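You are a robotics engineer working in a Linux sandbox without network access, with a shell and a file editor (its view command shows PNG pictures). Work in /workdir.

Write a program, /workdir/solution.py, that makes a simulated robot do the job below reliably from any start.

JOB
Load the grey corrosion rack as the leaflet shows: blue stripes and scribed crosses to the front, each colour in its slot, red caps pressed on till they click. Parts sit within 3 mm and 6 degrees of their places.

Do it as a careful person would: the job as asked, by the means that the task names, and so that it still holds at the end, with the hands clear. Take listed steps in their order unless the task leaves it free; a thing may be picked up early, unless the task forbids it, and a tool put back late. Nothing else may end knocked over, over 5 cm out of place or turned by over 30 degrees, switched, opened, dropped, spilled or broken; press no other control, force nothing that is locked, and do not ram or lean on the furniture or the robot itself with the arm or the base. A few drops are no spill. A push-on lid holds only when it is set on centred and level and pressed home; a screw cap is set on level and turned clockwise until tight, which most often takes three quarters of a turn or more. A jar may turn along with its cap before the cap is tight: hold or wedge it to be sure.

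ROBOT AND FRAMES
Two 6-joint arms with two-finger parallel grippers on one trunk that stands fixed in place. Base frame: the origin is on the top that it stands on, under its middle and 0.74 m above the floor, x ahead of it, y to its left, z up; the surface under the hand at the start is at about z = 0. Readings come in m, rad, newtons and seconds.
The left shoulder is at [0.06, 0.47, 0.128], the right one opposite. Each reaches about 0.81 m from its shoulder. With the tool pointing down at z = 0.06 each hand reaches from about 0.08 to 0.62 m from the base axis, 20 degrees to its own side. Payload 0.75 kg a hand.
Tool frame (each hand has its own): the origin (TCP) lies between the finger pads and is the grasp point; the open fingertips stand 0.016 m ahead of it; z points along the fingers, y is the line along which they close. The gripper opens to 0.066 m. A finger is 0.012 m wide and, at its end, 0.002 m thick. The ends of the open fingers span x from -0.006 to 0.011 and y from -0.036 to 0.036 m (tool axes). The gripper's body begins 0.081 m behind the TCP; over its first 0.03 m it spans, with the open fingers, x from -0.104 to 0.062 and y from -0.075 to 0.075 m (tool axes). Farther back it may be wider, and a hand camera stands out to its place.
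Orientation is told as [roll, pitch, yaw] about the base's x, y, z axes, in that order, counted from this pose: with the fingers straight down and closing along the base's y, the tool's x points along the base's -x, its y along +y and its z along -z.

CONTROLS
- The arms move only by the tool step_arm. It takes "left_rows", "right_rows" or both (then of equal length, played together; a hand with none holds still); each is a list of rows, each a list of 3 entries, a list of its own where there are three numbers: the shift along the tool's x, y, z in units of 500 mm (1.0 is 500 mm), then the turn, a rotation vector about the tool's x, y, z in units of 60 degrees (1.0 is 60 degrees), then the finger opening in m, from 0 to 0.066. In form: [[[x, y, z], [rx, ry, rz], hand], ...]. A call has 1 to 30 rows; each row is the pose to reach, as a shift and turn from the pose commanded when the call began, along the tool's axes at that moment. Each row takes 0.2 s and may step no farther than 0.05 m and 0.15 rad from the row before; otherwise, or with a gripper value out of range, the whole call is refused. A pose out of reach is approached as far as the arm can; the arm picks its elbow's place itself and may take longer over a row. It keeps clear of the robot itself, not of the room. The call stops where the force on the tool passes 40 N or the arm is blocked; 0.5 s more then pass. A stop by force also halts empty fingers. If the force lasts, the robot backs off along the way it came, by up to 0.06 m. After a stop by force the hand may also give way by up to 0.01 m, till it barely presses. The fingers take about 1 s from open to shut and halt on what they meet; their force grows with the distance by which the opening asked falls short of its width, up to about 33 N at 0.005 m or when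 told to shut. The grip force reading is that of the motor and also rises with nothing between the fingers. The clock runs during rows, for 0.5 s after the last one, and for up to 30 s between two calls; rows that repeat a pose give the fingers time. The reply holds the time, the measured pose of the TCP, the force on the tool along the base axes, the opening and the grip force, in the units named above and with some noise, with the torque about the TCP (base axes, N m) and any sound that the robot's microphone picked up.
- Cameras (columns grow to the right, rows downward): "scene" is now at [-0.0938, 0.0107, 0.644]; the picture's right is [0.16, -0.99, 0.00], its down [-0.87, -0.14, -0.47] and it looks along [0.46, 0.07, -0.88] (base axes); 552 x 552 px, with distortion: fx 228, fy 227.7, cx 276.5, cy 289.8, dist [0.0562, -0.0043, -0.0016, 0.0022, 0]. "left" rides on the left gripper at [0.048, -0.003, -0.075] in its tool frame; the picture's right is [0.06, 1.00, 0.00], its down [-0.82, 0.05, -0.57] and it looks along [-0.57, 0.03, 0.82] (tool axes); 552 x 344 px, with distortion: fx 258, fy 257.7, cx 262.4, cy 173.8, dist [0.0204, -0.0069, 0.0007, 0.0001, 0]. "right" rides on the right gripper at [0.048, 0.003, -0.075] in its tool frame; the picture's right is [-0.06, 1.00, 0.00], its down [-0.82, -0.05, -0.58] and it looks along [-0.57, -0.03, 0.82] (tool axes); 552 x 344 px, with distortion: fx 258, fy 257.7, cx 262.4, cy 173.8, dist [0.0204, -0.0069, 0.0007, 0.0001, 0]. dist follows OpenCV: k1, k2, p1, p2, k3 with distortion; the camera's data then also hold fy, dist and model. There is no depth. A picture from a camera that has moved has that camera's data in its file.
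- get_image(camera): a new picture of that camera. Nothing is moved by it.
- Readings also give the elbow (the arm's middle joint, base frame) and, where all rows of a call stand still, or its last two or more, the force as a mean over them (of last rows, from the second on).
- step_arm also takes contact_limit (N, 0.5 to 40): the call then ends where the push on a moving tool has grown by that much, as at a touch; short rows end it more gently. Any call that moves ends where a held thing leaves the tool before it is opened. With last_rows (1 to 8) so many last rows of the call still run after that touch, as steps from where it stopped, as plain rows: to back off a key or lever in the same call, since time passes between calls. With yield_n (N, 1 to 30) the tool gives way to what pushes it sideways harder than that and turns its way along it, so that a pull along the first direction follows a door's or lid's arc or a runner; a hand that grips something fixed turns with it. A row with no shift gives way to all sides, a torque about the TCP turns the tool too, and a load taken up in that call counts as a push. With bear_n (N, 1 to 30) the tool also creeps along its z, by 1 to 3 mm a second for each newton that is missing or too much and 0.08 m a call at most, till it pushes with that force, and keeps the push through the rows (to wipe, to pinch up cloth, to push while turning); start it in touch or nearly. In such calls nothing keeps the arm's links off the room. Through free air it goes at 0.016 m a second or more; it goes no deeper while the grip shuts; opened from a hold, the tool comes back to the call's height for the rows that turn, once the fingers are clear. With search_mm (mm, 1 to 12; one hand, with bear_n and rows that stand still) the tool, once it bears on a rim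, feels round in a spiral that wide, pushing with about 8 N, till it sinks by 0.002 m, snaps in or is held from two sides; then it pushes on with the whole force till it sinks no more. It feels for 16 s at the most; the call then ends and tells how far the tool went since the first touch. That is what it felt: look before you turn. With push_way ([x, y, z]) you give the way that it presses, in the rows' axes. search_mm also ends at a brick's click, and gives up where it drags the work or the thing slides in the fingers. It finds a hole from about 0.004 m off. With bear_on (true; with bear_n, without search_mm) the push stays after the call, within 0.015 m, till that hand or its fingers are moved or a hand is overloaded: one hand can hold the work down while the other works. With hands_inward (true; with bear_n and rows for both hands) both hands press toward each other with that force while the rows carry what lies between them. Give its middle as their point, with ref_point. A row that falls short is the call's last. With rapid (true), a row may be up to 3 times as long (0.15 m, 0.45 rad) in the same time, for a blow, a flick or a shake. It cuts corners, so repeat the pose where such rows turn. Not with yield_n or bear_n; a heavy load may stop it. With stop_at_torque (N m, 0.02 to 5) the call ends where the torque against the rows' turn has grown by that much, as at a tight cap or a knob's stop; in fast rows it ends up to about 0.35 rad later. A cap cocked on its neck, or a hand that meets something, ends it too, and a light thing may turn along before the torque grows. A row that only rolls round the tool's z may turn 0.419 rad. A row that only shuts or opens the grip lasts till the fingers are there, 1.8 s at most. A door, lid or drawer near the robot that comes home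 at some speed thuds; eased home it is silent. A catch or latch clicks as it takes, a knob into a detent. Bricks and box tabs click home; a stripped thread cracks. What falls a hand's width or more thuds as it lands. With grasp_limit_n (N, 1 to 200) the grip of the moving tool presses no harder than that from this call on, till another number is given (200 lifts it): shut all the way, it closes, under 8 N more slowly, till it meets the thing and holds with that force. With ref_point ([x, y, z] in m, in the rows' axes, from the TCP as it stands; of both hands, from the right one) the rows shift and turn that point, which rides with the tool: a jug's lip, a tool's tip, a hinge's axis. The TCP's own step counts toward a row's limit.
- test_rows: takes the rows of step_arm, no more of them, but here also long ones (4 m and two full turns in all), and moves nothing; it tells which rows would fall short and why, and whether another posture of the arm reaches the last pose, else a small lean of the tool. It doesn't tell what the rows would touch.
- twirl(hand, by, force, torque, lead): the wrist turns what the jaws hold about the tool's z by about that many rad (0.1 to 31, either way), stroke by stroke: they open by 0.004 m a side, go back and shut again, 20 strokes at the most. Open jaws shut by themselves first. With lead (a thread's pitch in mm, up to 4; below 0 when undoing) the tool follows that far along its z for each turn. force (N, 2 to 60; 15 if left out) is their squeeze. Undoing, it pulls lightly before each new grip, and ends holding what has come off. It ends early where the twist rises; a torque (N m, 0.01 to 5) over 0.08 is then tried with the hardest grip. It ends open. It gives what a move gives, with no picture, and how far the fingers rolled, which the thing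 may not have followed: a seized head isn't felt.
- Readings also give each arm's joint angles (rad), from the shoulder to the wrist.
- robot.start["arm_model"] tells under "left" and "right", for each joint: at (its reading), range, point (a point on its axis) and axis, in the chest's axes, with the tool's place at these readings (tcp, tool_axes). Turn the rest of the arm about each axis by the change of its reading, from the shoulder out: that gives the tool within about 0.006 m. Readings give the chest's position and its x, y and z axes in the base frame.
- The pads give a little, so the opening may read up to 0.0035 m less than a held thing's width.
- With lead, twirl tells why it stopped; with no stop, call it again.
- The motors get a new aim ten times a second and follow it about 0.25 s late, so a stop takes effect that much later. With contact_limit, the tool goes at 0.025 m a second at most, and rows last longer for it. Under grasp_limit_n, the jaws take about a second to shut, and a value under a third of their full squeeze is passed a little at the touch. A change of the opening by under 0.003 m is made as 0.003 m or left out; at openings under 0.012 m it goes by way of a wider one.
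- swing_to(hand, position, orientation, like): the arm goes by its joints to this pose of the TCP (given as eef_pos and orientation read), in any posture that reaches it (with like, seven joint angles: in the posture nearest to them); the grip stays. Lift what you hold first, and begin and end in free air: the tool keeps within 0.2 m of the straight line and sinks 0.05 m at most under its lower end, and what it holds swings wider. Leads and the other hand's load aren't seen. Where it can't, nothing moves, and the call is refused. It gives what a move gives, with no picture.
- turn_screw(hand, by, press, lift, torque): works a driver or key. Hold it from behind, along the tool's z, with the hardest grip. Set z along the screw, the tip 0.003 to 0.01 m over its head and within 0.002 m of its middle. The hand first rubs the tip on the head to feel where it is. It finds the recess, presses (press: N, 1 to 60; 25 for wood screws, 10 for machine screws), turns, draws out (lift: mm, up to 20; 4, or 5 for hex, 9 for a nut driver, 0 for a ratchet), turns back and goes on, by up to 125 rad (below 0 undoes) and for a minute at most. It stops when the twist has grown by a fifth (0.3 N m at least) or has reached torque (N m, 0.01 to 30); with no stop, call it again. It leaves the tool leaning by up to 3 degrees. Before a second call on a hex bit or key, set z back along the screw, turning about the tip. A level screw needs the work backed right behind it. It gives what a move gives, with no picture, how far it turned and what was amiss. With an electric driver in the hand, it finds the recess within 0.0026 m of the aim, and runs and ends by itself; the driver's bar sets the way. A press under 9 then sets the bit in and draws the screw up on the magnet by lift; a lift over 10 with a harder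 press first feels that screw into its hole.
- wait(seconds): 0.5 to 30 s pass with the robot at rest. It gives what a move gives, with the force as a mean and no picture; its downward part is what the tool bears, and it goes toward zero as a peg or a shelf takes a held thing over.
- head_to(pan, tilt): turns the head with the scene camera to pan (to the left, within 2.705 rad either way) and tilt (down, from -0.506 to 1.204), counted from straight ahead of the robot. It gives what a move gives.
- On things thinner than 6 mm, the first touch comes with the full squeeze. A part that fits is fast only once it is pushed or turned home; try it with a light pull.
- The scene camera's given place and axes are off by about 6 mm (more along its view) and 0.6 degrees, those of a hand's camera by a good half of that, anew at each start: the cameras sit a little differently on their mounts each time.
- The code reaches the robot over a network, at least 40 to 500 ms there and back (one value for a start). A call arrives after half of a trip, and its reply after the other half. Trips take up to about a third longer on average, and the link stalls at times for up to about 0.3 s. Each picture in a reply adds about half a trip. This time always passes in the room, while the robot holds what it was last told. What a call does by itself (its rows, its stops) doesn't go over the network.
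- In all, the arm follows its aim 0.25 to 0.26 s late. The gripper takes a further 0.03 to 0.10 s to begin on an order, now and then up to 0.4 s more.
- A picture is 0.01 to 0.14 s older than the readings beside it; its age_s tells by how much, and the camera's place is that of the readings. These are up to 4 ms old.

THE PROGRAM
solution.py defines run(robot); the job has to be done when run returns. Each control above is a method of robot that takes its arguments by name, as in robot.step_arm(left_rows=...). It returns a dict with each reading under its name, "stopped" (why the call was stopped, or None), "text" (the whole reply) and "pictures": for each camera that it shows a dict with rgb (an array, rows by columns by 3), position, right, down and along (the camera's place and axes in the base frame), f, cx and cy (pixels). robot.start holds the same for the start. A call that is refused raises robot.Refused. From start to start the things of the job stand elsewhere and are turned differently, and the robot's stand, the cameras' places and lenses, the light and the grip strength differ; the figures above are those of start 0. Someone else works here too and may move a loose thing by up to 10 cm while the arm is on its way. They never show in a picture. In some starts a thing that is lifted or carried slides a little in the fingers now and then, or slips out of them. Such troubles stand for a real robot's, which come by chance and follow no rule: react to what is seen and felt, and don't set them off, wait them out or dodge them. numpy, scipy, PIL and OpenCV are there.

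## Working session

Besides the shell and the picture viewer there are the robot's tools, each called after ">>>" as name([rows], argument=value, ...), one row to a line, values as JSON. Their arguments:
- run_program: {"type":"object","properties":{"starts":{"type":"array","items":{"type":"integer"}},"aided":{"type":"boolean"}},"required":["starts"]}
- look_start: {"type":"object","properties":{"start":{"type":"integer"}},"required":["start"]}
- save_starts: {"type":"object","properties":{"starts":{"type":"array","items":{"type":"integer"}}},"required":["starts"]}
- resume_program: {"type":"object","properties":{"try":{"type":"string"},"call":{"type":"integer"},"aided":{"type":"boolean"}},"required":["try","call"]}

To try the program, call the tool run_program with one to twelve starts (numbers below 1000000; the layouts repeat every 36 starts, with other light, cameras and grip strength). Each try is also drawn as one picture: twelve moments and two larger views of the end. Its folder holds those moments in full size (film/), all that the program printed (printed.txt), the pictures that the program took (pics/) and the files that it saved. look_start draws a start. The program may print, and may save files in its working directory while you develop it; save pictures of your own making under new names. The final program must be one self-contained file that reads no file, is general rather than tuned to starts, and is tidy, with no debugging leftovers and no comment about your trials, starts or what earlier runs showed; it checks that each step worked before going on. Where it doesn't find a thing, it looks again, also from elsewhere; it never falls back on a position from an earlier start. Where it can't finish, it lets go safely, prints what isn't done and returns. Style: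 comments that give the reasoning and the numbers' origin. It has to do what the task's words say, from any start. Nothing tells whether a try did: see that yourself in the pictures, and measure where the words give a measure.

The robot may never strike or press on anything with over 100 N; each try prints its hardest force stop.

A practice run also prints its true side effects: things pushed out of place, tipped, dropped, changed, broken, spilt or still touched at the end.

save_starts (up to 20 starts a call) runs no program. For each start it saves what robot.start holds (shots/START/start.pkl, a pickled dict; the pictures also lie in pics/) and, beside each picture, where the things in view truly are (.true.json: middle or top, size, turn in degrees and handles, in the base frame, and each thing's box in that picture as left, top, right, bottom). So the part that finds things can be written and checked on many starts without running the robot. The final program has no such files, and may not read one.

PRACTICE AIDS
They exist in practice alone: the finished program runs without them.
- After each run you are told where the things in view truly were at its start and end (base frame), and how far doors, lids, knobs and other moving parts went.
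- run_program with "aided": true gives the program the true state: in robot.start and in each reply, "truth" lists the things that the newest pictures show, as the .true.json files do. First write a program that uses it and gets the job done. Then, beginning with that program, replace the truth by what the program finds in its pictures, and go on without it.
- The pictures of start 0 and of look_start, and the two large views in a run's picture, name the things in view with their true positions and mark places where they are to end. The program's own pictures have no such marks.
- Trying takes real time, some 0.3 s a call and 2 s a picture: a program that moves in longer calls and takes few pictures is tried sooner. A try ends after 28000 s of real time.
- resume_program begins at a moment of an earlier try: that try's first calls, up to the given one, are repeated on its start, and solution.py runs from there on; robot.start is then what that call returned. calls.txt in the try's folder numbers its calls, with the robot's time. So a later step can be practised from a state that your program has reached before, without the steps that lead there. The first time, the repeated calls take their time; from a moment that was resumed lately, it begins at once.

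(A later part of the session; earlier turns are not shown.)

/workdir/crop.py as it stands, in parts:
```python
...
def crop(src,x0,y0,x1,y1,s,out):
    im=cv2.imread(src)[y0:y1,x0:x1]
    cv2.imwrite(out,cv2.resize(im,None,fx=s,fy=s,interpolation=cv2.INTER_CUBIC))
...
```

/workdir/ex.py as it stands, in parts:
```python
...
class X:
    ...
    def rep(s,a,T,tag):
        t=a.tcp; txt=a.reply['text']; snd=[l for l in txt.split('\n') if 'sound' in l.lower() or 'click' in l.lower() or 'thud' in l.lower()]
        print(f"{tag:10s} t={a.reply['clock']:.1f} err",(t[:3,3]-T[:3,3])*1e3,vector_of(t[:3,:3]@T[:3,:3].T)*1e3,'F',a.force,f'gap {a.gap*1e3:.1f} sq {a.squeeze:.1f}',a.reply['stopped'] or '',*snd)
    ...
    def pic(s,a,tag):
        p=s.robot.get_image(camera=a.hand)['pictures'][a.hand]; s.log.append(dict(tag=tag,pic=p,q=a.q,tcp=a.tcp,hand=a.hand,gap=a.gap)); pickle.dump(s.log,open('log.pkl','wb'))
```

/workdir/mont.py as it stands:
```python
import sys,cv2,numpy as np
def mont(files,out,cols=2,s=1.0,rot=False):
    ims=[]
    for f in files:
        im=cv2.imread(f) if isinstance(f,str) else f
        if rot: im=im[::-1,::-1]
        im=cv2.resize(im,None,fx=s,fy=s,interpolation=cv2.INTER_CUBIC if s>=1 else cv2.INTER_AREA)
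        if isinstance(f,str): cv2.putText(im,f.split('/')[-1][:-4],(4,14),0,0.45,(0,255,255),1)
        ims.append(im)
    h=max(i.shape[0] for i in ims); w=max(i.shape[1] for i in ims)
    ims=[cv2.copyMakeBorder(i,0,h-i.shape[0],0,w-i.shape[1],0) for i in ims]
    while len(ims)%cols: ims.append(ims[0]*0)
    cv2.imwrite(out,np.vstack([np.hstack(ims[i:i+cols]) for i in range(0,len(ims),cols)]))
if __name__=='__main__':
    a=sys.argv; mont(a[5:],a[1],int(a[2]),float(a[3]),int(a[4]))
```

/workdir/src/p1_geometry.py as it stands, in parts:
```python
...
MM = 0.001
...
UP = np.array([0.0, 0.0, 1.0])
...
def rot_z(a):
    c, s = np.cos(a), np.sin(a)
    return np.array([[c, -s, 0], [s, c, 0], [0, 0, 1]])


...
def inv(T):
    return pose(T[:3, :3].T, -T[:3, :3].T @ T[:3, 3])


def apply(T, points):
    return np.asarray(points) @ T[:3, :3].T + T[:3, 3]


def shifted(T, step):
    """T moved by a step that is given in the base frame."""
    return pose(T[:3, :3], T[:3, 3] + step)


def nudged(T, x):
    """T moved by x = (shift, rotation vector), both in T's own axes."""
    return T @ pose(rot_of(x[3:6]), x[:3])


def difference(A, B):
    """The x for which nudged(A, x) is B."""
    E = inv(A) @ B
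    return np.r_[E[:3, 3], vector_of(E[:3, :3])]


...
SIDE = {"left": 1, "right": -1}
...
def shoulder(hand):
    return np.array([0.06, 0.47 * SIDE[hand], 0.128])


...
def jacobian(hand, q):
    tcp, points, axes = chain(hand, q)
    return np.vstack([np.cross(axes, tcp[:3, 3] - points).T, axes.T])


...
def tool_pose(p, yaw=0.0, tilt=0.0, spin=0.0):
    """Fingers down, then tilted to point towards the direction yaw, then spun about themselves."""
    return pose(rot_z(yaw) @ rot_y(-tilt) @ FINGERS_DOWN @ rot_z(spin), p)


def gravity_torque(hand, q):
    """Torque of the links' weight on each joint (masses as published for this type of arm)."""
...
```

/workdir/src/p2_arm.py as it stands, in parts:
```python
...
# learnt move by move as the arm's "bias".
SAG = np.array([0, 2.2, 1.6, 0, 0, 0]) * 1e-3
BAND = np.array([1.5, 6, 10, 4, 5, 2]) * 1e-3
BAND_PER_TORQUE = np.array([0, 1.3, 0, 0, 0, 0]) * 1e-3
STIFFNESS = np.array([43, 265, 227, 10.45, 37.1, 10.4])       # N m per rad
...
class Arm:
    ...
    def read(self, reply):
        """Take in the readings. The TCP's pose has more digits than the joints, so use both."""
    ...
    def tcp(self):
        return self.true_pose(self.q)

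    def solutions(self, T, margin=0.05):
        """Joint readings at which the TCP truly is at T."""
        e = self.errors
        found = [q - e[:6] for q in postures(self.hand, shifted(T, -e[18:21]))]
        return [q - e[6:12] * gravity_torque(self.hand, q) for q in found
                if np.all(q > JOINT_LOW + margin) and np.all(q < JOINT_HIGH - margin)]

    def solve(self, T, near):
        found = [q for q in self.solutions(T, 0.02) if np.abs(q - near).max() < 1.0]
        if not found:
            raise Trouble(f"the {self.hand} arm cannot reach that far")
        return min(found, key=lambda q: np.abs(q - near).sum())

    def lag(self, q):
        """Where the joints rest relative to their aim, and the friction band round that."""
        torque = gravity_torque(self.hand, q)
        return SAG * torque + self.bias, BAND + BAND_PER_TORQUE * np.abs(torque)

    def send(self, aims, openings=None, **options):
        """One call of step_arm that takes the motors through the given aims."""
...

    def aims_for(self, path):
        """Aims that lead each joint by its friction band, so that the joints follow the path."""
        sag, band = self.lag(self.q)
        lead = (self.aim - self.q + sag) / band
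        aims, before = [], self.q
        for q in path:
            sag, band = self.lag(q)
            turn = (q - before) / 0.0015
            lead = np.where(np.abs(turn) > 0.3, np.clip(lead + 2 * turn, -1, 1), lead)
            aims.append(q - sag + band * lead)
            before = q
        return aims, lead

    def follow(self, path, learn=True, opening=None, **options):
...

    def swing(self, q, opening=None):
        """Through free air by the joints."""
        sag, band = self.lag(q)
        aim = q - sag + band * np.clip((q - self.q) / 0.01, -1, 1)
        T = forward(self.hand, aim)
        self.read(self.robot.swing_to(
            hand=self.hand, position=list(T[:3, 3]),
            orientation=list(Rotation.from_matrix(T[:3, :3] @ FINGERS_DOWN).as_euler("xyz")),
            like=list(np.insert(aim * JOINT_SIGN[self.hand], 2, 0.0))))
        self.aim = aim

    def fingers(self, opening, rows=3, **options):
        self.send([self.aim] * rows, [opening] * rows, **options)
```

```bash
cd /workdir && cat > dynplot3.py <<'EOF'
from ex import *
np.set_printoptions(precision=1,suppress=True,linewidth=190,formatter={'float':lambda x:f'{x:6.1f}'})
L=pickle.load(open('runs/010_start0/dyn.pkl','rb'))
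h='right'
E=[e for e in L if e['h']==h]
for n,(a,b) in enumerate(zip(E,E[1:41])):
    g=gravity_torque(h,b['q']); sag=SAG*g
    A=np.array(b['aims']); nmove=1+int((np.abs(np.diff(A,axis=0)).sum(1)>0).sum())
    print(nmove,len(A)-nmove,f"{b['t']-a['t']-.2*len(A):.2f}",(A[-1]-a['aims'][-1])*1e3,(b['q']-a['q'])*1e3,(A[-1]+sag-b['q'])*1e3)
EOF
python3 dynplot3.py; python3 -c "
import pickle
s=pickle.load(open('/workdir/shots/0/start.pkl','rb'))
for j in s['arm_model']['right']['joints'] if 'joints' in s['arm_model']['right'] else s['arm_model']['right'].items(): print(j)"
```

```text
1 9 1.00 [   0.0    0.0    0.0    0.0    0.0    0.0] [  -0.5    1.0   -2.5   -0.0   -0.2   -0.3] [   1.1    8.5   -3.6   -4.0   -5.7    2.3]
1 0 1.10 [   6.6   -8.8   -4.9   -1.9    7.2    0.2] [   2.7    0.1   -3.1   -1.2    3.4   -1.8] [   5.0   -0.5   -5.3   -4.8   -1.9    4.3]
1 4 1.00 [   0.0    0.0    0.0    0.0    0.0    0.0] [   3.9   -0.5   -0.3   -2.8   -0.6    4.4] [   1.1    0.0   -5.0   -2.0   -1.3   -0.1]
5 0 1.00 [  -6.5   10.8    9.2    8.5  -17.6  -49.5] [  -3.2   -0.2    0.0    6.4  -12.9  -47.7] [  -2.2   11.1    4.2    0.1   -6.0   -1.9]
2 0 1.10 [  -3.8   -3.5    1.6   -0.9  -12.1   17.2] [  -3.8    1.0    2.1   -0.8   -9.5    9.7] [  -2.2    6.5    3.7   -0.1   -8.6    5.6]
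5 0 1.00 [  27.5   -3.8   25.7   -1.9    1.7    0.2] [  23.6    1.1   24.9   -2.5   -6.4    7.7] [   1.7    1.6    4.4    0.5   -0.5   -1.9]
1 4 1.10 [   0.0    0.0    0.0    0.0    0.0    0.0] [   0.0   -0.2    1.3   -0.1    0.2   -0.0] [   1.7    1.8    3.1    0.6   -0.7   -1.9]
3 0 1.00 [ -17.5   -4.3  -12.8  -14.5    9.3   10.4] [ -14.5   -1.1   -1.7  -11.0   11.6    3.4] [  -1.3   -1.5   -8.0   -2.9   -3.0    5.1]
4 0 1.00 [  -1.9    4.7   -0.0   13.7    6.5    6.1] [  -1.3    0.2   -3.2    4.6    5.2   10.5] [  -1.9    3.0   -4.8    6.3   -1.7    0.7]
1 0 1.00 [  -7.0    5.5  -25.2    9.5   -2.3    7.3] [  -7.2   -0.0  -23.4   13.4    1.7    7.7] [  -1.8    8.5   -6.5    2.3   -5.6    0.3]
2 2 1.10 [   0.3   -8.4    2.5   -6.0   12.4    2.9] [  -0.2    0.0   -1.6   -0.2    6.9    1.1] [  -1.2    0.1   -2.4   -3.6   -0.2    2.0]
5 2 0.90 [   6.8   -3.7  -28.4    0.5    8.6   -2.4] [   4.5    0.0  -24.1   -6.1   11.4    2.9] [   1.1   -3.7   -6.7    3.1   -3.0   -3.3]
3 0 1.00 [  14.6   -8.7   13.0   -4.2  -14.3    1.0] [  13.2   -0.1   -1.7   -1.5  -11.6   -2.1] [   2.5  -12.2    8.1    0.4   -5.7   -0.2]
4 5 1.00 [  -7.3    5.9    7.8  -13.5   -2.6    7.1] [  -1.9   -1.4   10.4   -9.1   -6.5    4.5] [  -3.0   -4.9    5.5   -4.0   -1.8    2.5]
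2 0 1.00 [  -7.1   -0.4   52.3  -32.1    2.8  -25.8] [  -6.2   -0.3   50.9  -35.2    1.9  -20.0] [  -3.8   -5.1    6.8   -0.9   -0.8   -3.4]
1 0 1.00 [   0.0    0.0    0.0    0.0    0.0    0.0] [  -0.4   -0.4    1.5    0.2    0.3   -1.2] [  -3.4   -4.7    5.3   -1.1   -1.1   -2.2]
2 5 0.90 [   8.6    2.1  -47.4   15.4   15.9   22.4] [   4.7   -0.7  -25.2   14.6    8.7   15.2] [   0.5   -1.8  -16.9   -0.3    6.0    4.9]
1 1 1.10 [   0.0    0.0    0.0    0.0    0.0    0.0] [   0.1   -0.0   -1.6    0.1   -0.2    0.1] [   0.4   -1.8  -15.3   -0.4    6.3    4.9]
3 0 1.10 [   0.5    5.8    4.2    4.0   17.2   61.5] [  -0.3   -0.7   -1.5    1.2   21.0   64.9] [   1.1    4.6   -9.6    2.3    2.5    1.5]
1 5 0.90 [   0.0    0.0    0.0    0.0    0.0    0.0] [   0.0   -0.0   -1.4    0.0    1.5   -0.0] [   1.1    4.7   -8.2    2.3    1.1    1.5]
2 0 1.00 [  -5.4    2.3   -2.8   10.0  -19.6  -18.1] [   0.3    0.2   -2.7    6.0  -13.9   -8.0] [  -4.6    6.8   -8.3    6.3   -4.6   -8.5]
1 6 1.10 [   0.0    0.0    0.0    0.0    0.0    0.0] [   0.4    0.6   -2.4   -0.5   -0.1    0.3] [  -5.0    6.2   -5.9    6.8   -4.5   -8.9]
1 0 1.10 [  -2.1   -0.8    4.0   -2.4    3.2  -19.4] [  -7.5    0.4   -0.5    8.4    1.3  -25.5] [   0.4    5.1   -1.4   -3.9   -2.5   -2.7]
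4 0 1.00 [  -3.6    9.0   -2.6    7.5  -10.6   -9.8] [  -3.3    6.1   -1.1    7.0   -3.8  -13.2] [   0.1    8.1   -2.8   -3.4   -9.3    0.7]
1 9 1.00 [   0.0    0.0    0.0    0.0    0.0    0.0] [  -0.3    0.8   -2.2   -0.0   -0.3   -0.2] [   0.4    7.3   -0.6   -3.4   -9.0    0.9]
3 5 0.90 [ -30.2   36.1   -1.6   -0.4    8.5   -4.6] [ -29.9   33.4   -0.3    0.3   -1.6   -4.2] [   0.1   10.5   -2.0   -4.2    1.2    0.5]
3 0 1.00 [  14.2  -22.8   14.8    8.6   -7.1  -18.7] [  10.3   -0.1   10.4    4.8   -5.7  -17.4] [   3.9  -12.3    2.4   -0.4   -0.2   -0.8]
3 0 1.00 [   8.1   -1.9  -12.2   20.1    4.9   -0.1] [   9.9   -2.5    0.6   15.8    4.3    0.5] [   2.1  -11.7  -10.3    4.0    0.4   -1.5]
1 4 0.90 [   0.0    0.0    0.0    0.0    0.0    0.0] [   0.0   -2.0   -1.5    1.1   -0.5   -0.2] [   2.1   -9.7   -8.8    2.8    0.9   -1.2]
5 2 1.10 [   1.2  -10.1    0.4  -12.7    1.9    3.3] [   0.8   -8.6   -3.8   -9.6    4.3    1.2] [   2.5  -11.3   -4.5   -0.2   -1.5    0.9]
3 0 1.00 [ -26.3   -7.1   -5.5   26.0   29.9    2.7] [ -22.1   -6.2   -5.3   24.6   31.5   -1.1] [  -1.6  -12.4   -4.7    1.2   -3.2    4.7]
4 0 0.90 [  28.4  -67.8   10.2  -14.4    4.5  -37.6] [  23.5  -68.7    1.5  -12.9    1.5  -28.8] [   3.3  -12.4    4.1   -0.3   -0.2   -4.1]
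2 5 1.00 [  -6.0   47.5   -0.7  -12.4  -11.2   25.6] [  -2.2   22.8    2.4   -8.7  -11.5   16.0] [  -0.5   12.7    0.9   -4.0    0.1    5.5]
2 0 1.00 [  -3.4   27.0   29.7   -4.9  -11.4    5.9] [  -2.8   24.3   30.6   -6.7  -11.4    9.1] [  -1.2   15.7   -0.1   -2.2    0.1    2.3]
4 0 1.20 [  29.0  -51.7  -11.5   39.5  -24.1   -1.1] [  25.3  -20.3   -6.9   36.4  -19.8    1.2] [   2.5  -15.9   -4.7    1.0   -4.1   -0.0]
3 0 0.90 [  40.4   14.1   23.8  -23.2   -2.8    3.6] [  38.4   -0.5   14.0  -18.5   -5.9    2.2] [   4.5   -1.3    5.1   -3.7   -1.1    1.4]
1 0 1.00 [ -17.8    2.2  -18.9  -12.2    5.9    3.9] [  -9.0   -0.2   -6.3  -15.9    5.4    6.6] [  -4.3    1.1   -7.4    0.0   -0.5   -1.4]
4 0 1.00 [  47.6    2.9    9.5   26.5    3.0   37.2] [  41.2    1.6   -4.5   23.0    3.4   28.8] [   2.2    2.4    6.5    3.6   -0.9    7.1]
1 0 1.00 [   0.0    0.0    0.0    0.0    0.0    0.0] [   0.3    0.1    0.5   -0.4   -0.1    1.0] [   1.9    2.3    6.0    4.0   -0.8    6.0]
1 6 1.00 [   0.0    0.0    0.0    0.0    0.0    0.0] [   0.2   -0.1    1.2    0.5    0.6    0.0] [   1.7    2.4    4.9    3.5   -1.4    6.0]
('at', [-0.00087, -0.0658, 0.0, 1.73119, -0.00244, 1.49226, -0.00332])
('range', [[-3.05433, 3.05433], [-1.81514, 1.22173], [0.0, 0.0], [0.03491, 3.10669], [-3.05433, 3.05433], [-1.8326, 2.19911], [-3.05433, 3.05433]])
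('point', [[0.06, -0.47, -0.048], [0.06, -0.47, 0.0], [0.06, -0.47, 0.0], [0.0997, -0.47, 0.3033], [0.2988, -0.4702, 0.2844], [0.3984, -0.4703, 0.275], [0.3967, -0.4705, 0.1702]])
('axis', [[0.0, 0.0, 1.0], [0.0009, 1.0, 0.0], [0.0, 0.0, 0.0], [0.0009, 1.0, 0.0], [0.9955, -0.0009, -0.0945], [0.0006, 1.0, -0.0024], [-0.016, -0.0024, -0.9999]])
('slides', [False, False, False, False, False, False, False])
('tcp', [0.3952, -0.4708, 0.0752])
('tool_axes', [[-0.9999, -0.0018, 0.0153], [-0.0019, 1.0, -0.0024], [-0.0153, -0.0024, -0.9999]])
```

```bash
cd /workdir && python3 - <<'EOF'
s=open('src/p2_arm.py').read()
s=s.replace("BAND = np.array([1.5, 6, 10, 4, 5, 2]) * 1e-3\nBAND_PER_TORQUE = np.array([0, 1.3, 0, 0, 0, 0]) * 1e-3","BAND = np.array([2, 4, 6.5, 3, 3.5, 3]) * 1e-3\nBAND_PER_TORQUE = np.array([0, 1.1, 0, 0, 0, 0]) * 1e-3")
s=s.replace("SAG = np.array([0, 2.2, 1.6, 0, 0, 0]) * 1e-3","SAG = np.array([0, 2.25, 1.7, 0, 4, 0]) * 1e-3")
a=s.index("    def aims_for"); b=s.index("    def swing")
s=s[:a]+'''    def follow(self, path, opening=None, press=None, **options):
        """Lead each joint along the path by its friction band. At the end the aims go back to the
        middle of the bands, where the joints do not creep on."""
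        start, before, lead, aims = self.q, self.q, np.zeros(6), []
        for q in path:
            sag, band = self.lag(q)
            lead, before = np.clip(lead + (q - before) / 0.0015, -1, 1), q
            aims.append(q - sag + band * lead)
        aims += [aims[-1], aims[-1], path[-1] - sag]
        for k in range(0, len(aims), 30):
            part = aims[k:k + 30]
            self.send(part, None if opening is None else [opening] * len(part), **options)
            if self.reply["stopped"]:
                return

    def line(self, T, step=0.012, point=(0, 0, 0), idle=0.004, **options):
        """Straight to T, in steps of at most `step` per row that shorten towards the end.
        Shoulder and elbow jump rather than turn by less than `idle` rad; so they then stay as
        they are, and the wrist brings `point` (tool axes) over its place instead."""
        start = self.tcp
        x = difference(start, T)
        rows = int(max(np.linalg.norm(x[:3]) / step, np.linalg.norm(x[3:]) / 0.08) * 1.4) + 1
        poses = [nudged(start, x * (1 - (1 - s) ** 1.4)) for s in np.arange(1, rows + 1) / rows]
        path = [self.q]
        for T in poses:
            path.append(self.solve(T, path[-1]))
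        path = np.array(path[1:])
        still = np.abs(path - self.q).max(0) < np.r_[0, 0.003, idle, 0, 0, 0]
        if still.any():
            J = jacobian(self.hand, self.q)
            J[:3] += np.cross(J[3:].T, start[:3, :3] @ point).T
            J /= np.array([0.3 * MM, 0.3 * MM, 2 * MM, 0.01, 0.01, 0.01])[:, None]
            left_out = (path - self.q)[:, still]
            path[:, ~still] += np.linalg.lstsq(J[:, ~still], J[:, still] @ left_out.T, rcond=0.01)[0].T
            path[:, still] -= left_out
        self.follow(path, **options)

'''+s[b:]
open('src/p2_arm.py','w').write(s)
EOF
cat > solution.py <<'EOF'
import sys; sys.path[:0]=['/workdir']
from ex import *
def run(robot):
    x=X(robot); R=x.R; L=x.L; rng=np.random.default_rng(1); out=[]
    x.swing(L,tool_pose((.25,.55,.28)))
    for a in (R,L):
      s=-SIDE[a.hand]
      for p,t in (((.42,0,.2),.3),((.3,-.25,.2),0),((.45,.12,.2),.75),((.2,-.3,.2),0)):
        p=np.array(p)*(1,s,1); d=p-shoulder(a.hand); yaw=np.arctan2(d[1],d[0])
        for k in range(4):
            T=tool_pose(p+rng.normal(size=3)*.005,yaw+rng.normal()*.2,t); pt=apply(inv(T),T[:3,3]-UP*.06)
            def err(T):
                e=rot_z(-yaw)@(apply(a.tcp,pt)-apply(T,pt))*1e3; return np.r_[e,np.linalg.norm(difference(T,a.tcp)[3:])*1e3]
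            a.swing(a.solutions(shifted(T,UP*.04))[0]); E=[]
            for i in range(4): a.line(T,point=pt); E.append(err(T))
            D=shifted(T,-UP*.01); a.line(D,step=.004,point=pt,idle=.02 if k%2 else .004); E.append(err(D)); out.append(E)
      x.swing(a,tool_pose((.25,-.55*s,.28)))
    pickle.dump(np.array(out),open('e.pkl','wb'))
EOF
```

```text
(no output)
```

>>> run_program(starts=[0])

```text
start 0: the program crashed; ended at 2 s after 1 calls; force stops 0; side effects: none; picture: runs/011_start0/film.png
truly, at the start (base frame, m): slotted bar middle [0.429, 0.463, 0.011], turned -95.0 degrees; slotted bar middle [0.513, 0.424, 0.011], turned -92.0 degrees; scribed panel middle [0.277, 0.519, 0.051], turned -68.0 degrees; scribed panel middle [0.218, 0.496, 0.051], turned -68.0 degrees; scribed panel middle [0.322, 0.408, 0.051], turned -68.0 degrees; scribed panel middle [0.262, 0.384, 0.051], turned -68.0 degrees; scribed panel middle [0.344, 0.352, 0.051], turned -68.0 degrees; scribed panel middle [0.284, 0.328, 0.051], turned -68.0 degrees; scribed panel middle [0.299, 0.464, 0.051], turned -68.0 degrees; scribed panel middle [0.24, 0.44, 0.051], turned -68.0 degrees; rod sample middle [0.163, -0.244, 0.057], turned -95.0 degrees; measuring tube middle [0.328, -0.185, 0.06], turned -95.0 degrees; fog funnel middle [0.218, -0.155, 0.046], turned 176.0 degrees; rod sample middle [0.159, -0.294, 0.057], turned -95.0 degrees; measuring tube middle [0.32, -0.28, 0.06], turned -95.0 degrees; fog funnel middle [0.475, -0.324, 0.036], turned -47.0 degrees
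truly, at the end (base frame, m): slotted bar middle [0.429, 0.463, 0.011], turned -95.0 degrees; slotted bar middle [0.513, 0.424, 0.011], turned -92.0 degrees; scribed panel middle [0.277, 0.519, 0.051], turned -68.0 degrees; scribed panel middle [0.218, 0.496, 0.051], turned -68.0 degrees; scribed panel middle [0.322, 0.408, 0.051], turned -68.0 degrees; scribed panel middle [0.262, 0.384, 0.051], turned -68.0 degrees; scribed panel middle [0.344, 0.352, 0.051], turned -68.0 degrees; scribed panel middle [0.284, 0.328, 0.051], turned -68.0 degrees; scribed panel middle [0.299, 0.464, 0.051], turned -68.0 degrees; scribed panel middle [0.24, 0.44, 0.051], turned -68.0 degrees; rod sample middle [0.163, -0.244, 0.057], turned -95.0 degrees; measuring tube middle [0.328, -0.185, 0.06], turned -95.0 degrees; fog funnel middle [0.218, -0.155, 0.046], turned 176.0 degrees; rod sample middle [0.159, -0.294, 0.057], turned -95.0 degrees; measuring tube middle [0.32, -0.28, 0.06], turned -95.0 degrees; fog funnel middle [0.475, -0.324, 0.036], turned -47.0 degrees
swing      t=2.1 err [ 0.41  0.73 -0.58] [ 0.14 -0.79 -1.67] F [5.3 1.6 4.5] gap 66.0 sq 0.1 
Traceback (most recent call last):
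  File "solution.py", line 14, in run
    a.swing(a.solutions(shifted(T,UP*.04))[0]); E=[]
            ~~~~~~~~~~~~~~~~~~~~~~~~~~~~~~^^^
IndexError: list index out of range
```

```bash
cd /workdir && python3 -c "
import pickle,numpy as np,glob
np.set_printoptions(precision=1,suppress=True,linewidth=200)
E=pickle.load(open(sorted(glob.glob('runs/*/e.pkl'))[-1],'rb'))
print('rms by iteration (radial, side, z, angle)'); print(np.sqrt((E**2).mean(0))); print(E.mean(0)); print(np.abs(E).max(0))
print('descent change'); d=E[:,4]-E[:,3]; print(d[0::2].T); print(d[1::2].T)
"
```

```text
Traceback (most recent call last):
  File "<string>", line 4, in <module>
    E=pickle.load(open(sorted(glob.glob('runs/*/e.pkl'))[-1],'rb'))
                       ~~~~~~~~~~~~~~~~~~~~~~~~~~~~~~~~~^^^^
IndexError: list index out of range
```

```bash
cd /workdir && sed -i 's/((.42,0,.2),.3),((.3,-.25,.2),0),((.45,.12,.2),.75)/((.42,-.05,.19),.45),((.35,-.2,.19),0),((.45,.08,.19),.9)/' solution.py && cat > e1.py <<'EOF'
import pickle,numpy as np,glob
np.set_printoptions(precision=1,suppress=True,linewidth=200)
E=pickle.load(open(sorted(glob.glob('runs/*/e.pkl'))[-1],'rb'))
print('rms by iteration (radial, side, z, angle)'); print(np.sqrt((E**2).mean(0))); print(E.mean(0)); print(np.abs(E).max(0))
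print('descent change'); d=E[:,4]-E[:,3]; print(d[0::2].T); print(d[1::2].T)
EOF
```

```text
(no output)
```

>>> run_program(starts=[0])

```text
start 0: the program ran to its end; ended at 399 s after 195 calls; force stops 0; side effects: none; picture: runs/012_start0/film.png
truly, at the start (base frame, m): slotted bar middle [0.429, 0.463, 0.011], turned -95.0 degrees; slotted bar middle [0.513, 0.424, 0.011], turned -92.0 degrees; scribed panel middle [0.277, 0.519, 0.051], turned -68.0 degrees; scribed panel middle [0.218, 0.496, 0.051], turned -68.0 degrees; scribed panel middle [0.322, 0.408, 0.051], turned -68.0 degrees; scribed panel middle [0.262, 0.384, 0.051], turned -68.0 degrees; scribed panel middle [0.344, 0.352, 0.051], turned -68.0 degrees; scribed panel middle [0.284, 0.328, 0.051], turned -68.0 degrees; scribed panel middle [0.299, 0.464, 0.051], turned -68.0 degrees; scribed panel middle [0.24, 0.44, 0.051], turned -68.0 degrees; rod sample middle [0.163, -0.244, 0.057], turned -95.0 degrees; measuring tube middle [0.328, -0.185, 0.06], turned -95.0 degrees; fog funnel middle [0.218, -0.155, 0.046], turned 176.0 degrees; rod sample middle [0.159, -0.294, 0.057], turned -95.0 degrees; measuring tube middle [0.32, -0.28, 0.06], turned -95.0 degrees; fog funnel middle [0.475, -0.324, 0.036], turned -47.0 degrees
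truly, at the end (base frame, m): slotted bar middle [0.429, 0.463, 0.011], turned -95.0 degrees; slotted bar middle [0.513, 0.424, 0.011], turned -92.0 degrees; scribed panel middle [0.277, 0.519, 0.051], turned -68.0 degrees; scribed panel middle [0.218, 0.496, 0.051], turned -68.0 degrees; scribed panel middle [0.322, 0.408, 0.051], turned -68.0 degrees; scribed panel middle [0.262, 0.384, 0.051], turned -68.0 degrees; scribed panel middle [0.344, 0.352, 0.051], turned -68.0 degrees; scribed panel middle [0.284, 0.328, 0.051], turned -68.0 degrees; scribed panel middle [0.299, 0.464, 0.051], turned -68.0 degrees; scribed panel middle [0.24, 0.44, 0.051], turned -68.0 degrees; rod sample middle [0.163, -0.244, 0.057], turned -95.0 degrees; measuring tube middle [0.328, -0.185, 0.06], turned -95.0 degrees; fog funnel middle [0.218, -0.155, 0.046], turned 176.0 degrees; rod sample middle [0.159, -0.294, 0.057], turned -95.0 degrees; measuring tube middle [0.32, -0.28, 0.06], turned -95.0 degrees; fog funnel middle [0.475, -0.324, 0.036], turned -47.0 degrees
swing      t=2.1 err [ 0.41  0.73 -0.58] [ 0.14 -0.79 -1.67] F [5.3 1.6 4.5] gap 66.0 sq 0.1 
swing      t=200.3 err [-0.39  0.15 -0.34] [1.15 3.13 5.08] F [-0.2 -0.2 -5.2] gap 66.0 sq 0.1 
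swing      t=398.3 err [-0.09  0.13 -0.86] [-0.85  5.12  0.68] F [ 1.4  0.2 -4. ] gap 66.0 sq 0.1
```

```bash
cd /workdir && python3 e1.py
```

```text
rms by iteration (radial, side, z, angle)
[[0.8 0.7 1.1 4.5]
 [0.7 0.6 1.1 4.8]
 [0.4 0.5 0.9 4.1]
 [0.6 0.4 0.8 3.7]
 [0.7 0.5 0.9 4. ]]
[[ 0.2 -0.2  0.3  4.1]
 [ 0.4 -0.2  0.4  4.1]
 [ 0.2 -0.1  0.3  3.8]
 [-0.2 -0.   0.2  3.3]
 [ 0.1 -0.   0.2  3.7]]
[[ 2.4  1.7  3.2  7.9]
 [ 1.7  1.6  3.2 11. ]
 [ 1.5  1.5  2.1  6.7]
 [ 1.3  1.   2.   8.1]
 [ 1.7  1.   2.4  7. ]]
descent change
[[-0.1  0.8 -0.5  0.   0.1 -0.3 -0.3  1.4  1.2 -0.4  1.1 -0.1 -0.1 -1.  -0.  -0.6]
 [-0.1 -0.2 -0.3  1.3 -0.6 -0.2 -0.9 -0.  -0.5 -0.7 -0.2  0.2  1.8  0.2 -1.1  0.1]
 [-0.2  3.5 -0.6 -1.   0.1  0.8 -0.2  1.3 -0.  -0.1 -0.4 -0.6  1.3  0.   0.1 -0.8]
 [ 1.7  2.9  5.3 -0.2  1.3 -0.8 -1.7  1.3  0.2  0.3 -2.1  0.1 -5.5  2.7  2.7 -2.1]]
[[-0.8  0.3  1.1  1.5  1.4  1.4 -0.1  0.8  0.4  0.5  0.2 -0.2 -0.1  0.1  0.6  1.2]
 [ 0.7  0.1  0.4  0.3  1.  -0.6  0.3 -0.1 -0.5  0.2 -0.6  0.8  0.9 -0.5 -0.1 -0.8]
 [-2.2  0.  -1.9  3.2 -2.4 -1.7  0.5  0.7 -0.9  2.  -0.1  0.3 -0.3 -1.5  0.3 -0.7]
 [ 1.5  1.8  0.7 -2.9  3.2 -2.8  0.7  4.4  0.7  0.7 -0.4 -0.3  1.9 -1.2 -2.3  0.4]]
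```

```bash
cd /workdir && cat >> ex.py <<'EOF'
    def settle(s,a,T,pt,tag='settle',tol=.6):
        for i in range(5):
            a.line(T,point=pt); e=apply(a.tcp,pt)-apply(T,pt)
            if np.hypot(*e[:2])<tol*MM and abs(e[2])<2*MM: break
        s.rep(a,T,tag+str(i))
    def pick(s,a,O,G,w,force,lift=.1,tag=''):
        a.swing(a.solutions(shifted(G,UP*.12))[0]); a.fingers(min(.066,w+.02)); a.line(shifted(G,UP*.04)); s.settle(a,G,np.zeros(3)); s.pic(a,tag+'at')
        a.fingers(0,rows=6,grasp_limit_n=force); s.rep(a,G,'shut'); rel=inv(a.tcp)@O; rel[1,3]-=(inv(G)@O)[1,3]*0+rel[1,3]-(inv(G)@O)[1,3]
        a.line(shifted(G,UP*.03)); a.line(shifted(G,UP*lift),step=.03); s.pic(a,tag+'held'); return rel
EOF
cat > solution.py <<'EOF'
import sys; sys.path[:0]=['/workdir']
from ex import *
def run(robot):
    x=X(robot); R=x.R; L=x.L
    x.swing(L,tool_pose((.25,.55,.28)))
    def hover(a,rel,S,h,tag):
        D=S@inv(rel); a.swing(a.solutions(shifted(D,UP*(h+.04)))[0]); x.settle(a,shifted(D,UP*h),rel[:3,3]); x.pic(a,tag+'hover'); return D
    print('ROD'); O=at(.1523,-.2934,.01); rel=x.pick(R,O,tool_pose(O[:3,3]+UP*.07,1.0,.5),.012,20,.12,'rod')
    D=hover(R,rel,at(.4242,.0593,.0225),.03,'rod'); x.line(R,shifted(D,UP*.002),'in',step=.004); R.fingers(.03); R.line(shifted(D,UP*.06))
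    print('CAP'); O=at(.1606,-.1931,.01); rel=x.pick(R,O,tool_pose(O[:3,3]+UP*.017,1.0,.5),.015,20,.15,'cap')
    D=hover(R,rel,at(.4242,.0593,.0225+.094),.005,'cap')
    for d in (4,8,12,16,20,25,30,36): x.line(R,shifted(D,-UP*d*MM),f'on{d}',step=.003)
    x.pic(R,'capon'); R.line(R.tcp); R.fingers(.035); x.pic(R,'capfree'); R.line(shifted(D,UP*.06))
    print('TUBE'); O=at(.3136,-.2796,.01); rel=x.pick(R,O,tool_pose(O[:3,3]+UP*.085,.9,.3),.024,20,.1,'tube')
    D=hover(R,rel,at(.4242,-.0177,.0225),.032,'tube')
    for dx,dy in ((1.5,0),(-1.5,0),(0,1.5),(0,-1.5),(2.5,0),(-2.5,0),(0,2.5),(0,-2.5)):
        E=shifted(D,(dx*MM,dy*MM,0)); R.line(shifted(E,UP*.036)); x.settle(R,shifted(E,UP*.032),rel[:3,3]); x.line(R,shifted(E,UP*.018),f'in{dx},{dy}',step=.003)
    E=shifted(D,(3*MM,1*MM,0)); R.line(shifted(E,UP*.036)); x.settle(R,shifted(E,UP*.029),rel[:3,3])
    R.send([R.aim]*10,bear_n=5,search_mm=5,push_way=list(R.tcp[:3,:3].T@-UP)); x.rep(R,D,'search'); print([l for l in R.reply['text'].split('\n') if not l.startswith(('left_','right_'))])
    R.fingers(.045); x.rep(R,D,'open'); x.line(R,shifted(D,UP*.06))
    print('FUNNEL'); O=at(.4684,-.3242,0); rel=x.pick(R,O,tool_pose(O[:3,3]+UP*.067,.5,.35),.054,10,.14,'fun')
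    D=hover(R,rel,at(.4242,-.0177,.1225),.005,'fun')
    for d in (30,35,38,41,44): x.line(R,shifted(D,-UP*d*MM),f'in{d}',step=.004)
    R.line(R.tcp); R.fingers(.066); x.pic(R,'funfree'); R.line(shifted(D,UP*.02)); x.swing(R,tool_pose((.25,-.55,.28)))
    print('BAR'); O=at(.4227,.4634,0,-.091); rel=x.pick(L,O,tool_pose(O[:3,3]+UP*.02,-.091-np.pi/2,0),.032,30,.13,'bar')
    D=hover(L,rel,at(.3484,.0943,.0225),.034,'bar')
    for d in (20,10,0,-5): x.line(L,shifted(D,UP*d*MM),f'in{d}',step=.004)
    L.line(L.tcp); L.fingers(.05); x.pic(L,'barfree'); L.line(shifted(D,UP*.12),step=.03)
    print('PANEL'); O=at(.3157,.408,.013,22*DEG); rel=x.pick(L,O,tool_pose(O[:3,3]+UP*.067,22*DEG-np.pi/2,0),.002,20,.1,'pan')
    D=hover(L,rel,at(.3484+.0022,.0943+.09,.0445),.005,'pan')
    for d in (3,6,9,12,15): x.line(L,shifted(D,-UP*d*MM),f'in{d}',step=.003)
    x.pic(L,'panin'); L.line(L.tcp); L.fingers(.012); x.pic(L,'panloose'); L.fingers(.04); x.pic(L,'panfree'); L.line(shifted(D,UP*.06)); x.pic(L,'end')
EOF
```

```text
(no output)
```

>>> run_program(starts=[0])

```text
start 0: the program ran to its end; ended at 411 s after 185 calls; force stops 1, the hardest at 46 N; side effects: none; picture: runs/013_start0/film.png
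truly, at the start (base frame, m): slotted bar middle [0.429, 0.463, 0.011], turned -95.0 degrees; slotted bar middle [0.513, 0.424, 0.011], turned -92.0 degrees; scribed panel middle [0.277, 0.519, 0.051], turned -68.0 degrees; scribed panel middle [0.218, 0.496, 0.051], turned -68.0 degrees; scribed panel middle [0.322, 0.408, 0.051], turned -68.0 degrees; scribed panel middle [0.262, 0.384, 0.051], turned -68.0 degrees; scribed panel middle [0.344, 0.352, 0.051], turned -68.0 degrees; scribed panel middle [0.284, 0.328, 0.051], turned -68.0 degrees; scribed panel middle [0.299, 0.464, 0.051], turned -68.0 degrees; scribed panel middle [0.24, 0.44, 0.051], turned -68.0 degrees; rod sample middle [0.163, -0.244, 0.057], turned -95.0 degrees; measuring tube middle [0.328, -0.185, 0.06], turned -95.0 degrees; fog funnel middle [0.218, -0.155, 0.046], turned 176.0 degrees; rod sample middle [0.159, -0.294, 0.057], turned -95.0 degrees; measuring tube middle [0.32, -0.28, 0.06], turned -95.0 degrees; fog funnel middle [0.475, -0.324, 0.036], turned -47.0 degrees
truly, at the end (base frame, m): slotted bar middle [0.354, 0.095, 0.034], turned -89.0 degrees; slotted bar middle [0.513, 0.424, 0.011], turned -92.0 degrees; scribed panel middle [0.277, 0.519, 0.051], turned -68.0 degrees; scribed panel middle [0.218, 0.496, 0.051], turned -68.0 degrees; scribed panel middle [0.362, 0.185, 0.064], turned -89.0 degrees; scribed panel middle [0.262, 0.384, 0.051], turned -68.0 degrees; scribed panel middle [0.344, 0.352, 0.051], turned -68.0 degrees; scribed panel middle [0.284, 0.328, 0.051], turned -68.0 degrees; scribed panel middle [0.299, 0.464, 0.051], turned -68.0 degrees; scribed panel middle [0.24, 0.44, 0.051], turned -68.0 degrees; rod sample middle [0.159, -0.251,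 0.057], turned -98.0 degrees; measuring tube middle [0.326, -0.185, 0.06], turned -94.0 degrees; fog funnel middle [0.216, -0.156, 0.046], turned 176.0 degrees; rod sample middle [0.426, 0.01, 0.07], turned -101.0 degrees; measuring tube middle [0.506, 0.007, 0.012], turned -37.0 degrees; fog funnel middle [0.367, -0.162, 0.021], turned -147.0 degrees
1.4] gap 45.0 sq 0.1 
line       t=256.4 err [ 10.47 -13.46 -24.2 ] [-3.83  0.52 -2.11] F [6.7 8.9 1.5] gap 45.0 sq 0.1 
FUNNEL
settle0    t=266.8 err [-0.37 -0.45 -0.92] [-1.77  3.91 -5.97] F [-2.5 -0.5 -1.8] gap 66.0 sq 0.1 
shut       t=271.0 err [ 0.12 -0.17 -0.21] [-2.99  0.54  1.95] F [ 1.2  0.4 -0.7] gap 51.5 sq 9.3 
settle4    t=289.3 err [-0.89 -0.67  0.5 ] [-0.87  1.36  0.15] F [-5.4 -9.7 -5. ] gap 51.5 sq 9.4 
in30       t=294.3 err [ 0.2   0.61 -1.08] [ 0.15 -0.43  3.58] F [3.8 5.6 0.4] gap 51.5 sq 9.5 
in35       t=296.3 err [-0.21 -0.29  1.03] [-4.63  1.76  3.55] F [-5.1 -6.8 -3.9] gap 51.5 sq 9.2 
in38       t=298.3 err [-0.05  0.12  1.25] [-2.51  0.84  3.62] F [ 0.  -0.8 -2.1] gap 51.5 sq 9.5 
in41       t=300.3 err [-0.54  0.14  0.99] [-3.3   1.81  4.56] F [-3.4 -4.1 -3.3] gap 51.5 sq 9.0 
in44       t=302.3 err [-0.31  0.4   1.98] [-0.8   1.05  3.35] F [-5.5 -7.6 -2.8] gap 51.5 sq 10.0 
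swing      t=312.5 err [0.39 0.01 0.16] [ 0.24 -4.16  1.1 ] F [ 5.1 -1.6  3.5] gap 66.0 sq 0.1 
BAR
settle0    t=322.8 err [ 0.16 -0.13 -0.46] [-1.05  2.45  2.71] F [-1.1 -0.3  0.3] gap 52.0 sq 0.0 
shut       t=326.1 err [ 0.23  0.35 -0.46] [0.31 2.28 4.5 ] F [-0.6 -0.7  0.5] gap 31.8 sq 33.0 
settle4    t=344.2 err [-0.06  0.53 -2.62] [ 2.6   2.85 -4.61] F [ 0.3 -0.3 -3.7] gap 31.8 sq 33.2 
in20       t=347.3 err [-0.92  1.69 -3.28] [ 8.8   5.07 -5.38] F [-2.5  4.2 -4.1] gap 31.8 sq 33.0 
in10       t=349.5 err [-0.3   0.36 -2.43] [0.7  3.6  0.13] F [ 0.9 -0.6 -3.4] gap 31.8 sq 32.7 
in0        t=351.7 err [-0.07  0.97 -0.06] [3.98 1.22 0.66] F [ 1.2 -2.2  1. ] gap 31.8 sq 32.8 
in-5       t=353.7 err [0.53 0.16 4.99] [-1.11 -2.47  1.06] F [-3.4  4.3  3.4] gap 31.8 sq 32.6 
PANEL
settle0    t=371.2 err [ 0.37 -0.11 -0.5 ] [ 2.1  -0.09  0.66] F [-0.4 -1.1 -2.1] gap 21.7 sq 0.1 
shut       t=374.7 err [ 0.36 -0.49 -0.43] [-0.43 -0.27 -2.77] F [ 4.8 -1.9  2.2] gap 1.0 sq 33.0 
settle1    t=386.7 err [ 0.36  0.36 -0.6 ] [ 0.71 -0.13 -4.86] F [ 4.2 -2.8 -0.6] gap 1.0 sq 33.1 
in3        t=389.8 err [-0.33 -0.26 -0.32] [0.29 1.25 3.17] F [ 1.4 -2.1 -1.9] gap 1.0 sq 32.8 
in6        t=391.7 err [-0.67 -0.1   0.32] [-1.32 -0.64  4.08] F [-1.8  0.5 -1.7] gap 1.0 sq 32.8 
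in9        t=393.7 err [-0.61 -0.16  3.1 ] [-1.24 -0.57  4.09] F [-4.4  3.3 -1.7] gap 1.0 sq 32.7 
in12       t=395.9 err [0.24 0.01 5.61] [-5.58 -5.63  6.03] F [ 0.1 -0.2  8.1] gap 1.3 sq 20.1 
in15       t=398.6 err [ 1.65 -0.05  7.75] [-10.32 -12.37   7.41] F [-5.7  5.1  5.9] gap 1.5 sq 22.0
```

```bash
cd /workdir && d=$(ls -d runs/* | tail -1); grep -v '^settle' $d/printed.txt | cut -c1-420 | head -48
```

```text
swing      t=2.1 err [ 0.41  0.73 -0.58] [ 0.14 -0.79 -1.67] F [5.3 1.6 4.5] gap 66.0 sq 0.1 
ROD
shut       t=16.6 err [-0.02 -0.56 -0.59] [-1.2  -1.34 -0.92] F [0.1 2.5 1.6] gap 11.5 sq 19.3 
in         t=36.6 err [ 0.47 -0.25 -1.23] [-1.14 -1.21  1.23] F [10.1 14.8  3.9] gap 11.5 sq 19.5 
CAP
shut       t=65.4 err [2.35 6.5  9.67] [ 26.28 -17.11  20.47] F [ 3.  -0.6 10.8] gap 13.0 sq 17.7 
on4        t=82.3 err [-0.31  0.25  1.13] [-1.35  1.55  3.16] F [-7.1 -9.6 -3.9] gap 13.0 sq 17.5 
on8        t=84.5 err [0.51 0.01 1.77] [-0.95  0.19 -2.82] F [-5.3 -8.5 -3.4] gap 13.0 sq 17.8 
on12       t=86.6 err [0.58 0.25 1.52] [-0.24 -0.21 -3.24] F [3.9 5.6 0.6] gap 13.0 sq 18.5 
on16       t=88.8 err [0.13 0.63 3.91] [ 0.04 -2.    4.97] F [-4.8 -6.8 -1.7] gap 13.0 sq 18.0 
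on20       t=91.2 err [1.23 0.78 8.07] [ 8.4  -8.17 -4.64] F [ -6.2 -10.8  -0.7] gap 13.0 sq 18.0 
on25       t=94.3 err [ 1.81  3.02 10.08] [ 20.18 -14.41   2.09] F [-0.8 -0.2  3.9] gap 10.5 sq 18.0 
on30       t=97.5 err [ 2.04  3.29 14.77] [ 29.38 -21.32   0.68] F [ 8.  12.   9.7] gap 10.5 sq 17.9 
on36       t=101.7 err [ 3.02  4.05 19.2 ] [ 35.05 -24.91  -0.66] F [ 5.5  8.1 10.1] gap 10.0 sq 19.0 
TUBE
shut       t=125.4 err [ 0.09 -0.05 -0.33] [-2.34 -0.29 -2.49] F [0.3 0.4 0.1] gap 23.0 sq 18.3 
in1.5,0    t=151.2 err [-0.95  1.16  1.47] [ 1.61 -4.5   0.87] F [-0.2 -0.5 -2.2] gap 23.0 sq 17.6 
in-1.5,0   t=163.8 err [ 0.82 -0.36  1.54] [ 3.07 -0.11 -0.78] F [ 1.9  2.  -0.5] gap 23.0 sq 17.7 
in0,1.5    t=178.1 err [ 0.26 -0.59 -0.77] [-2.33  1.17 -0.06] F [-2.6 -4.9 -3.8] gap 23.0 sq 17.9 
in0,-1.5   t=185.4 err [-0.91  0.45  0.03] [-0.64  0.71  3.62] F [-5.5 -5.5 -5. ] gap 23.0 sq 18.2 
in2.5,0    t=200.2 err [ 1.09  1.58 10.07] [ 13.97 -12.34   2.06] F [1.4 2.1 8.3] gap 23.0 sq 17.9 
in-2.5,0   t=207.1 err [2.2 2.7 9.7] [ 19.31 -14.38   1.27] F [3.6 4.8 6.2] gap 23.0 sq 18.1 
in0,2.5    t=215.7 err [1.95 2.48 8.92] [ 15.   -15.15   3.04] F [-1.5 -3.   1.1] gap 23.0 sq 17.6 
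in0,-2.5   t=224.3 err [1.58 1.62 9.51] [ 19.65 -14.51   3.84] F [-1.1 -1.1  3.8] gap 23.0 sq 18.0 
search     t=251.7 err [ 4.28  1.66 24.85] [ 35.83 -20.29  16.52] F [ 6.1 13.  10.8] gap 23.0 sq 17.9 
['clock: 251.7', "right joints allow a turn about the tool's z of: [2.967, -2.967]", 'the right tool went since the first touch: [-0.0003, -0.0015, -0.0022]', 'chest position: [0.0, 0.0001, 0.1279]', 'chest axes: [[1.0, 0.0, 0.0001], [0.0, 1.0, 0.0], [-0.0001, 0.0, 1.0]]', 'head pan, tilt: [0.161, 1.084]', 'stops so far: 1, the hardest at 46 N']
open       t=253.6 err [ 14.06 -12.68  16.37] [ 16.61 -10.19  -4.31] F [-1.  -1.2  1.4] gap 45.0 sq 0.1 
line       t=256.4 err [ 10.47 -13.46 -24.2 ] [-3.83  0.52 -2.11] F [6.7 8.9 1.5] gap 45.0 sq 0.1 
FUNNEL
shut       t=271.0 err [ 0.12 -0.17 -0.21] [-2.99  0.54  1.95] F [ 1.2  0.4 -0.7] gap 51.5 sq 9.3 
in30       t=294.3 err [ 0.2   0.61 -1.08] [ 0.15 -0.43  3.58] F [3.8 5.6 0.4] gap 51.5 sq 9.5 
in35       t=296.3 err [-0.21 -0.29  1.03] [-4.63  1.76  3.55] F [-5.1 -6.8 -3.9] gap 51.5 sq 9.2 
in38       t=298.3 err [-0.05  0.12  1.25] [-2.51  0.84  3.62] F [ 0.  -0.8 -2.1] gap 51.5 sq 9.5 
in41       t=300.3 err [-0.54  0.14  0.99] [-3.3   1.81  4.56] F [-3.4 -4.1 -3.3] gap 51.5 sq 9.0 
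in44       t=302.3 err [-0.31  0.4   1.98] [-0.8   1.05  3.35] F [-5.5 -7.6 -2.8] gap 51.5 sq 10.0 
swing      t=312.5 err [0.39 0.01 0.16] [ 0.24 -4.16  1.1 ] F [ 5.1 -1.6  3.5] gap 66.0 sq 0.1 
BAR
shut       t=326.1 err [ 0.23  0.35 -0.46] [0.31 2.28 4.5 ] F [-0.6 -0.7  0.5] gap 31.8 sq 33.0 
in20       t=347.3 err [-0.92  1.69 -3.28] [ 8.8   5.07 -5.38] F [-2.5  4.2 -4.1] gap 31.8 sq 33.0 
in10       t=349.5 err [-0.3   0.36 -2.43] [0.7  3.6  0.13] F [ 0.9 -0.6 -3.4] gap 31.8 sq 32.7 
in0        t=351.7 err [-0.07  0.97 -0.06] [3.98 1.22 0.66] F [ 1.2 -2.2  1. ] gap 31.8 sq 32.8 
in-5       t=353.7 err [0.53 0.16 4.99] [-1.11 -2.47  1.06] F [-3.4  4.3  3.4] gap 31.8 sq 32.6 
PANEL
shut       t=374.7 err [ 0.36 -0.49 -0.43] [-0.43 -0.27 -2.77] F [ 4.8 -1.9  2.2] gap 1.0 sq 33.0 
in3        t=389.8 err [-0.33 -0.26 -0.32] [0.29 1.25 3.17] F [ 1.4 -2.1 -1.9] gap 1.0 sq 32.8 
in6        t=391.7 err [-0.67 -0.1   0.32] [-1.32 -0.64  4.08] F [-1.8  0.5 -1.7] gap 1.0 sq 32.8 
in9        t=393.7 err [-0.61 -0.16  3.1 ] [-1.24 -0.57  4.09] F [-4.4  3.3 -1.7] gap 1.0 sq 32.7 
in12       t=395.9 err [0.24 0.01 5.61] [-5.58 -5.63  6.03] F [ 0.1 -0.2  8.1] gap 1.3 sq 20.1 
```

```bash
cd /workdir && cat > shw.py <<'EOF'
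import pickle,sys,glob,cv2
from mont import mont
def show(tags,d=None,s=1.0,cols=3,crop=None,out='v/a.png'):
    d=d or sorted(glob.glob('runs/*/log.pkl'))[-1]; L=pickle.load(open(d,'rb')); ims=[]
    for t in tags:
        e=L[t] if isinstance(t,int) else [e for e in L if e['tag']==t][0]
        im=e['pic']['rgb'][::-1,::-1,::-1].copy()
        if crop: im=im[crop[1]:crop[3],crop[0]:crop[2]].copy()
        cv2.putText(im,e['tag'],(3,12),0,.4,(0,255,255)); ims.append(im)
    mont(ims,out,cols,s)
if __name__=='__main__': show(sys.argv[3:],s=float(sys.argv[1]),cols=int(sys.argv[2]))
EOF
python3 shw.py 1 3 capat capheld caphover capon capfree tubehover funhover funfree barhover barfree panat panhover panin panloose panfree; grep settle runs/013_start0/printed.txt | head -5; grep -n -i -E 'click|thud|sound' runs/013_start0/calls.txt | head; sed -n 20,30p runs/013_start0/calls.txt | cut -c1-200
```

```text
settle0    t=12.8 err [-0.4  -0.42 -0.83] [-3.51 -1.63  4.17] F [-1.   0.6  0.3] gap 32.0 sq 0.1 
settle2    t=32.0 err [-0.04  0.43  1.02] [ 0.75 -0.05  3.5 ] F [5.3 7.6 1.3] gap 11.5 sq 19.3 
settle4    t=61.3 err [1.11 6.8  9.5 ] [ 24.57 -15.64  36.85] F [-0.8  0.3 13.4] gap 34.5 sq 0.0 
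settle1    t=79.2 err [ 0.35 -0.12 -0.54] [-1.51 -2.3  -1.09] F [-1.7 -3.6 -1.3] gap 13.0 sq 18.2 
settle0    t=121.7 err [ 0.04  0.18 -0.57] [-2.6   0.14 -2.15] F [ 1.   0.9 -1.4] gap 44.0 sq 0.0 
20 46.6 s step_arm
21 50.3 s step_arm
22 52.2 s step_arm
23 55.2 s step_arm
24 57.2 s step_arm
25 59.3 s step_arm
26 61.3 s step_arm
27 61.9 s get_image
28 65.4 s step_arm
29 67.6 s step_arm
30 70.8 s step_arm
```

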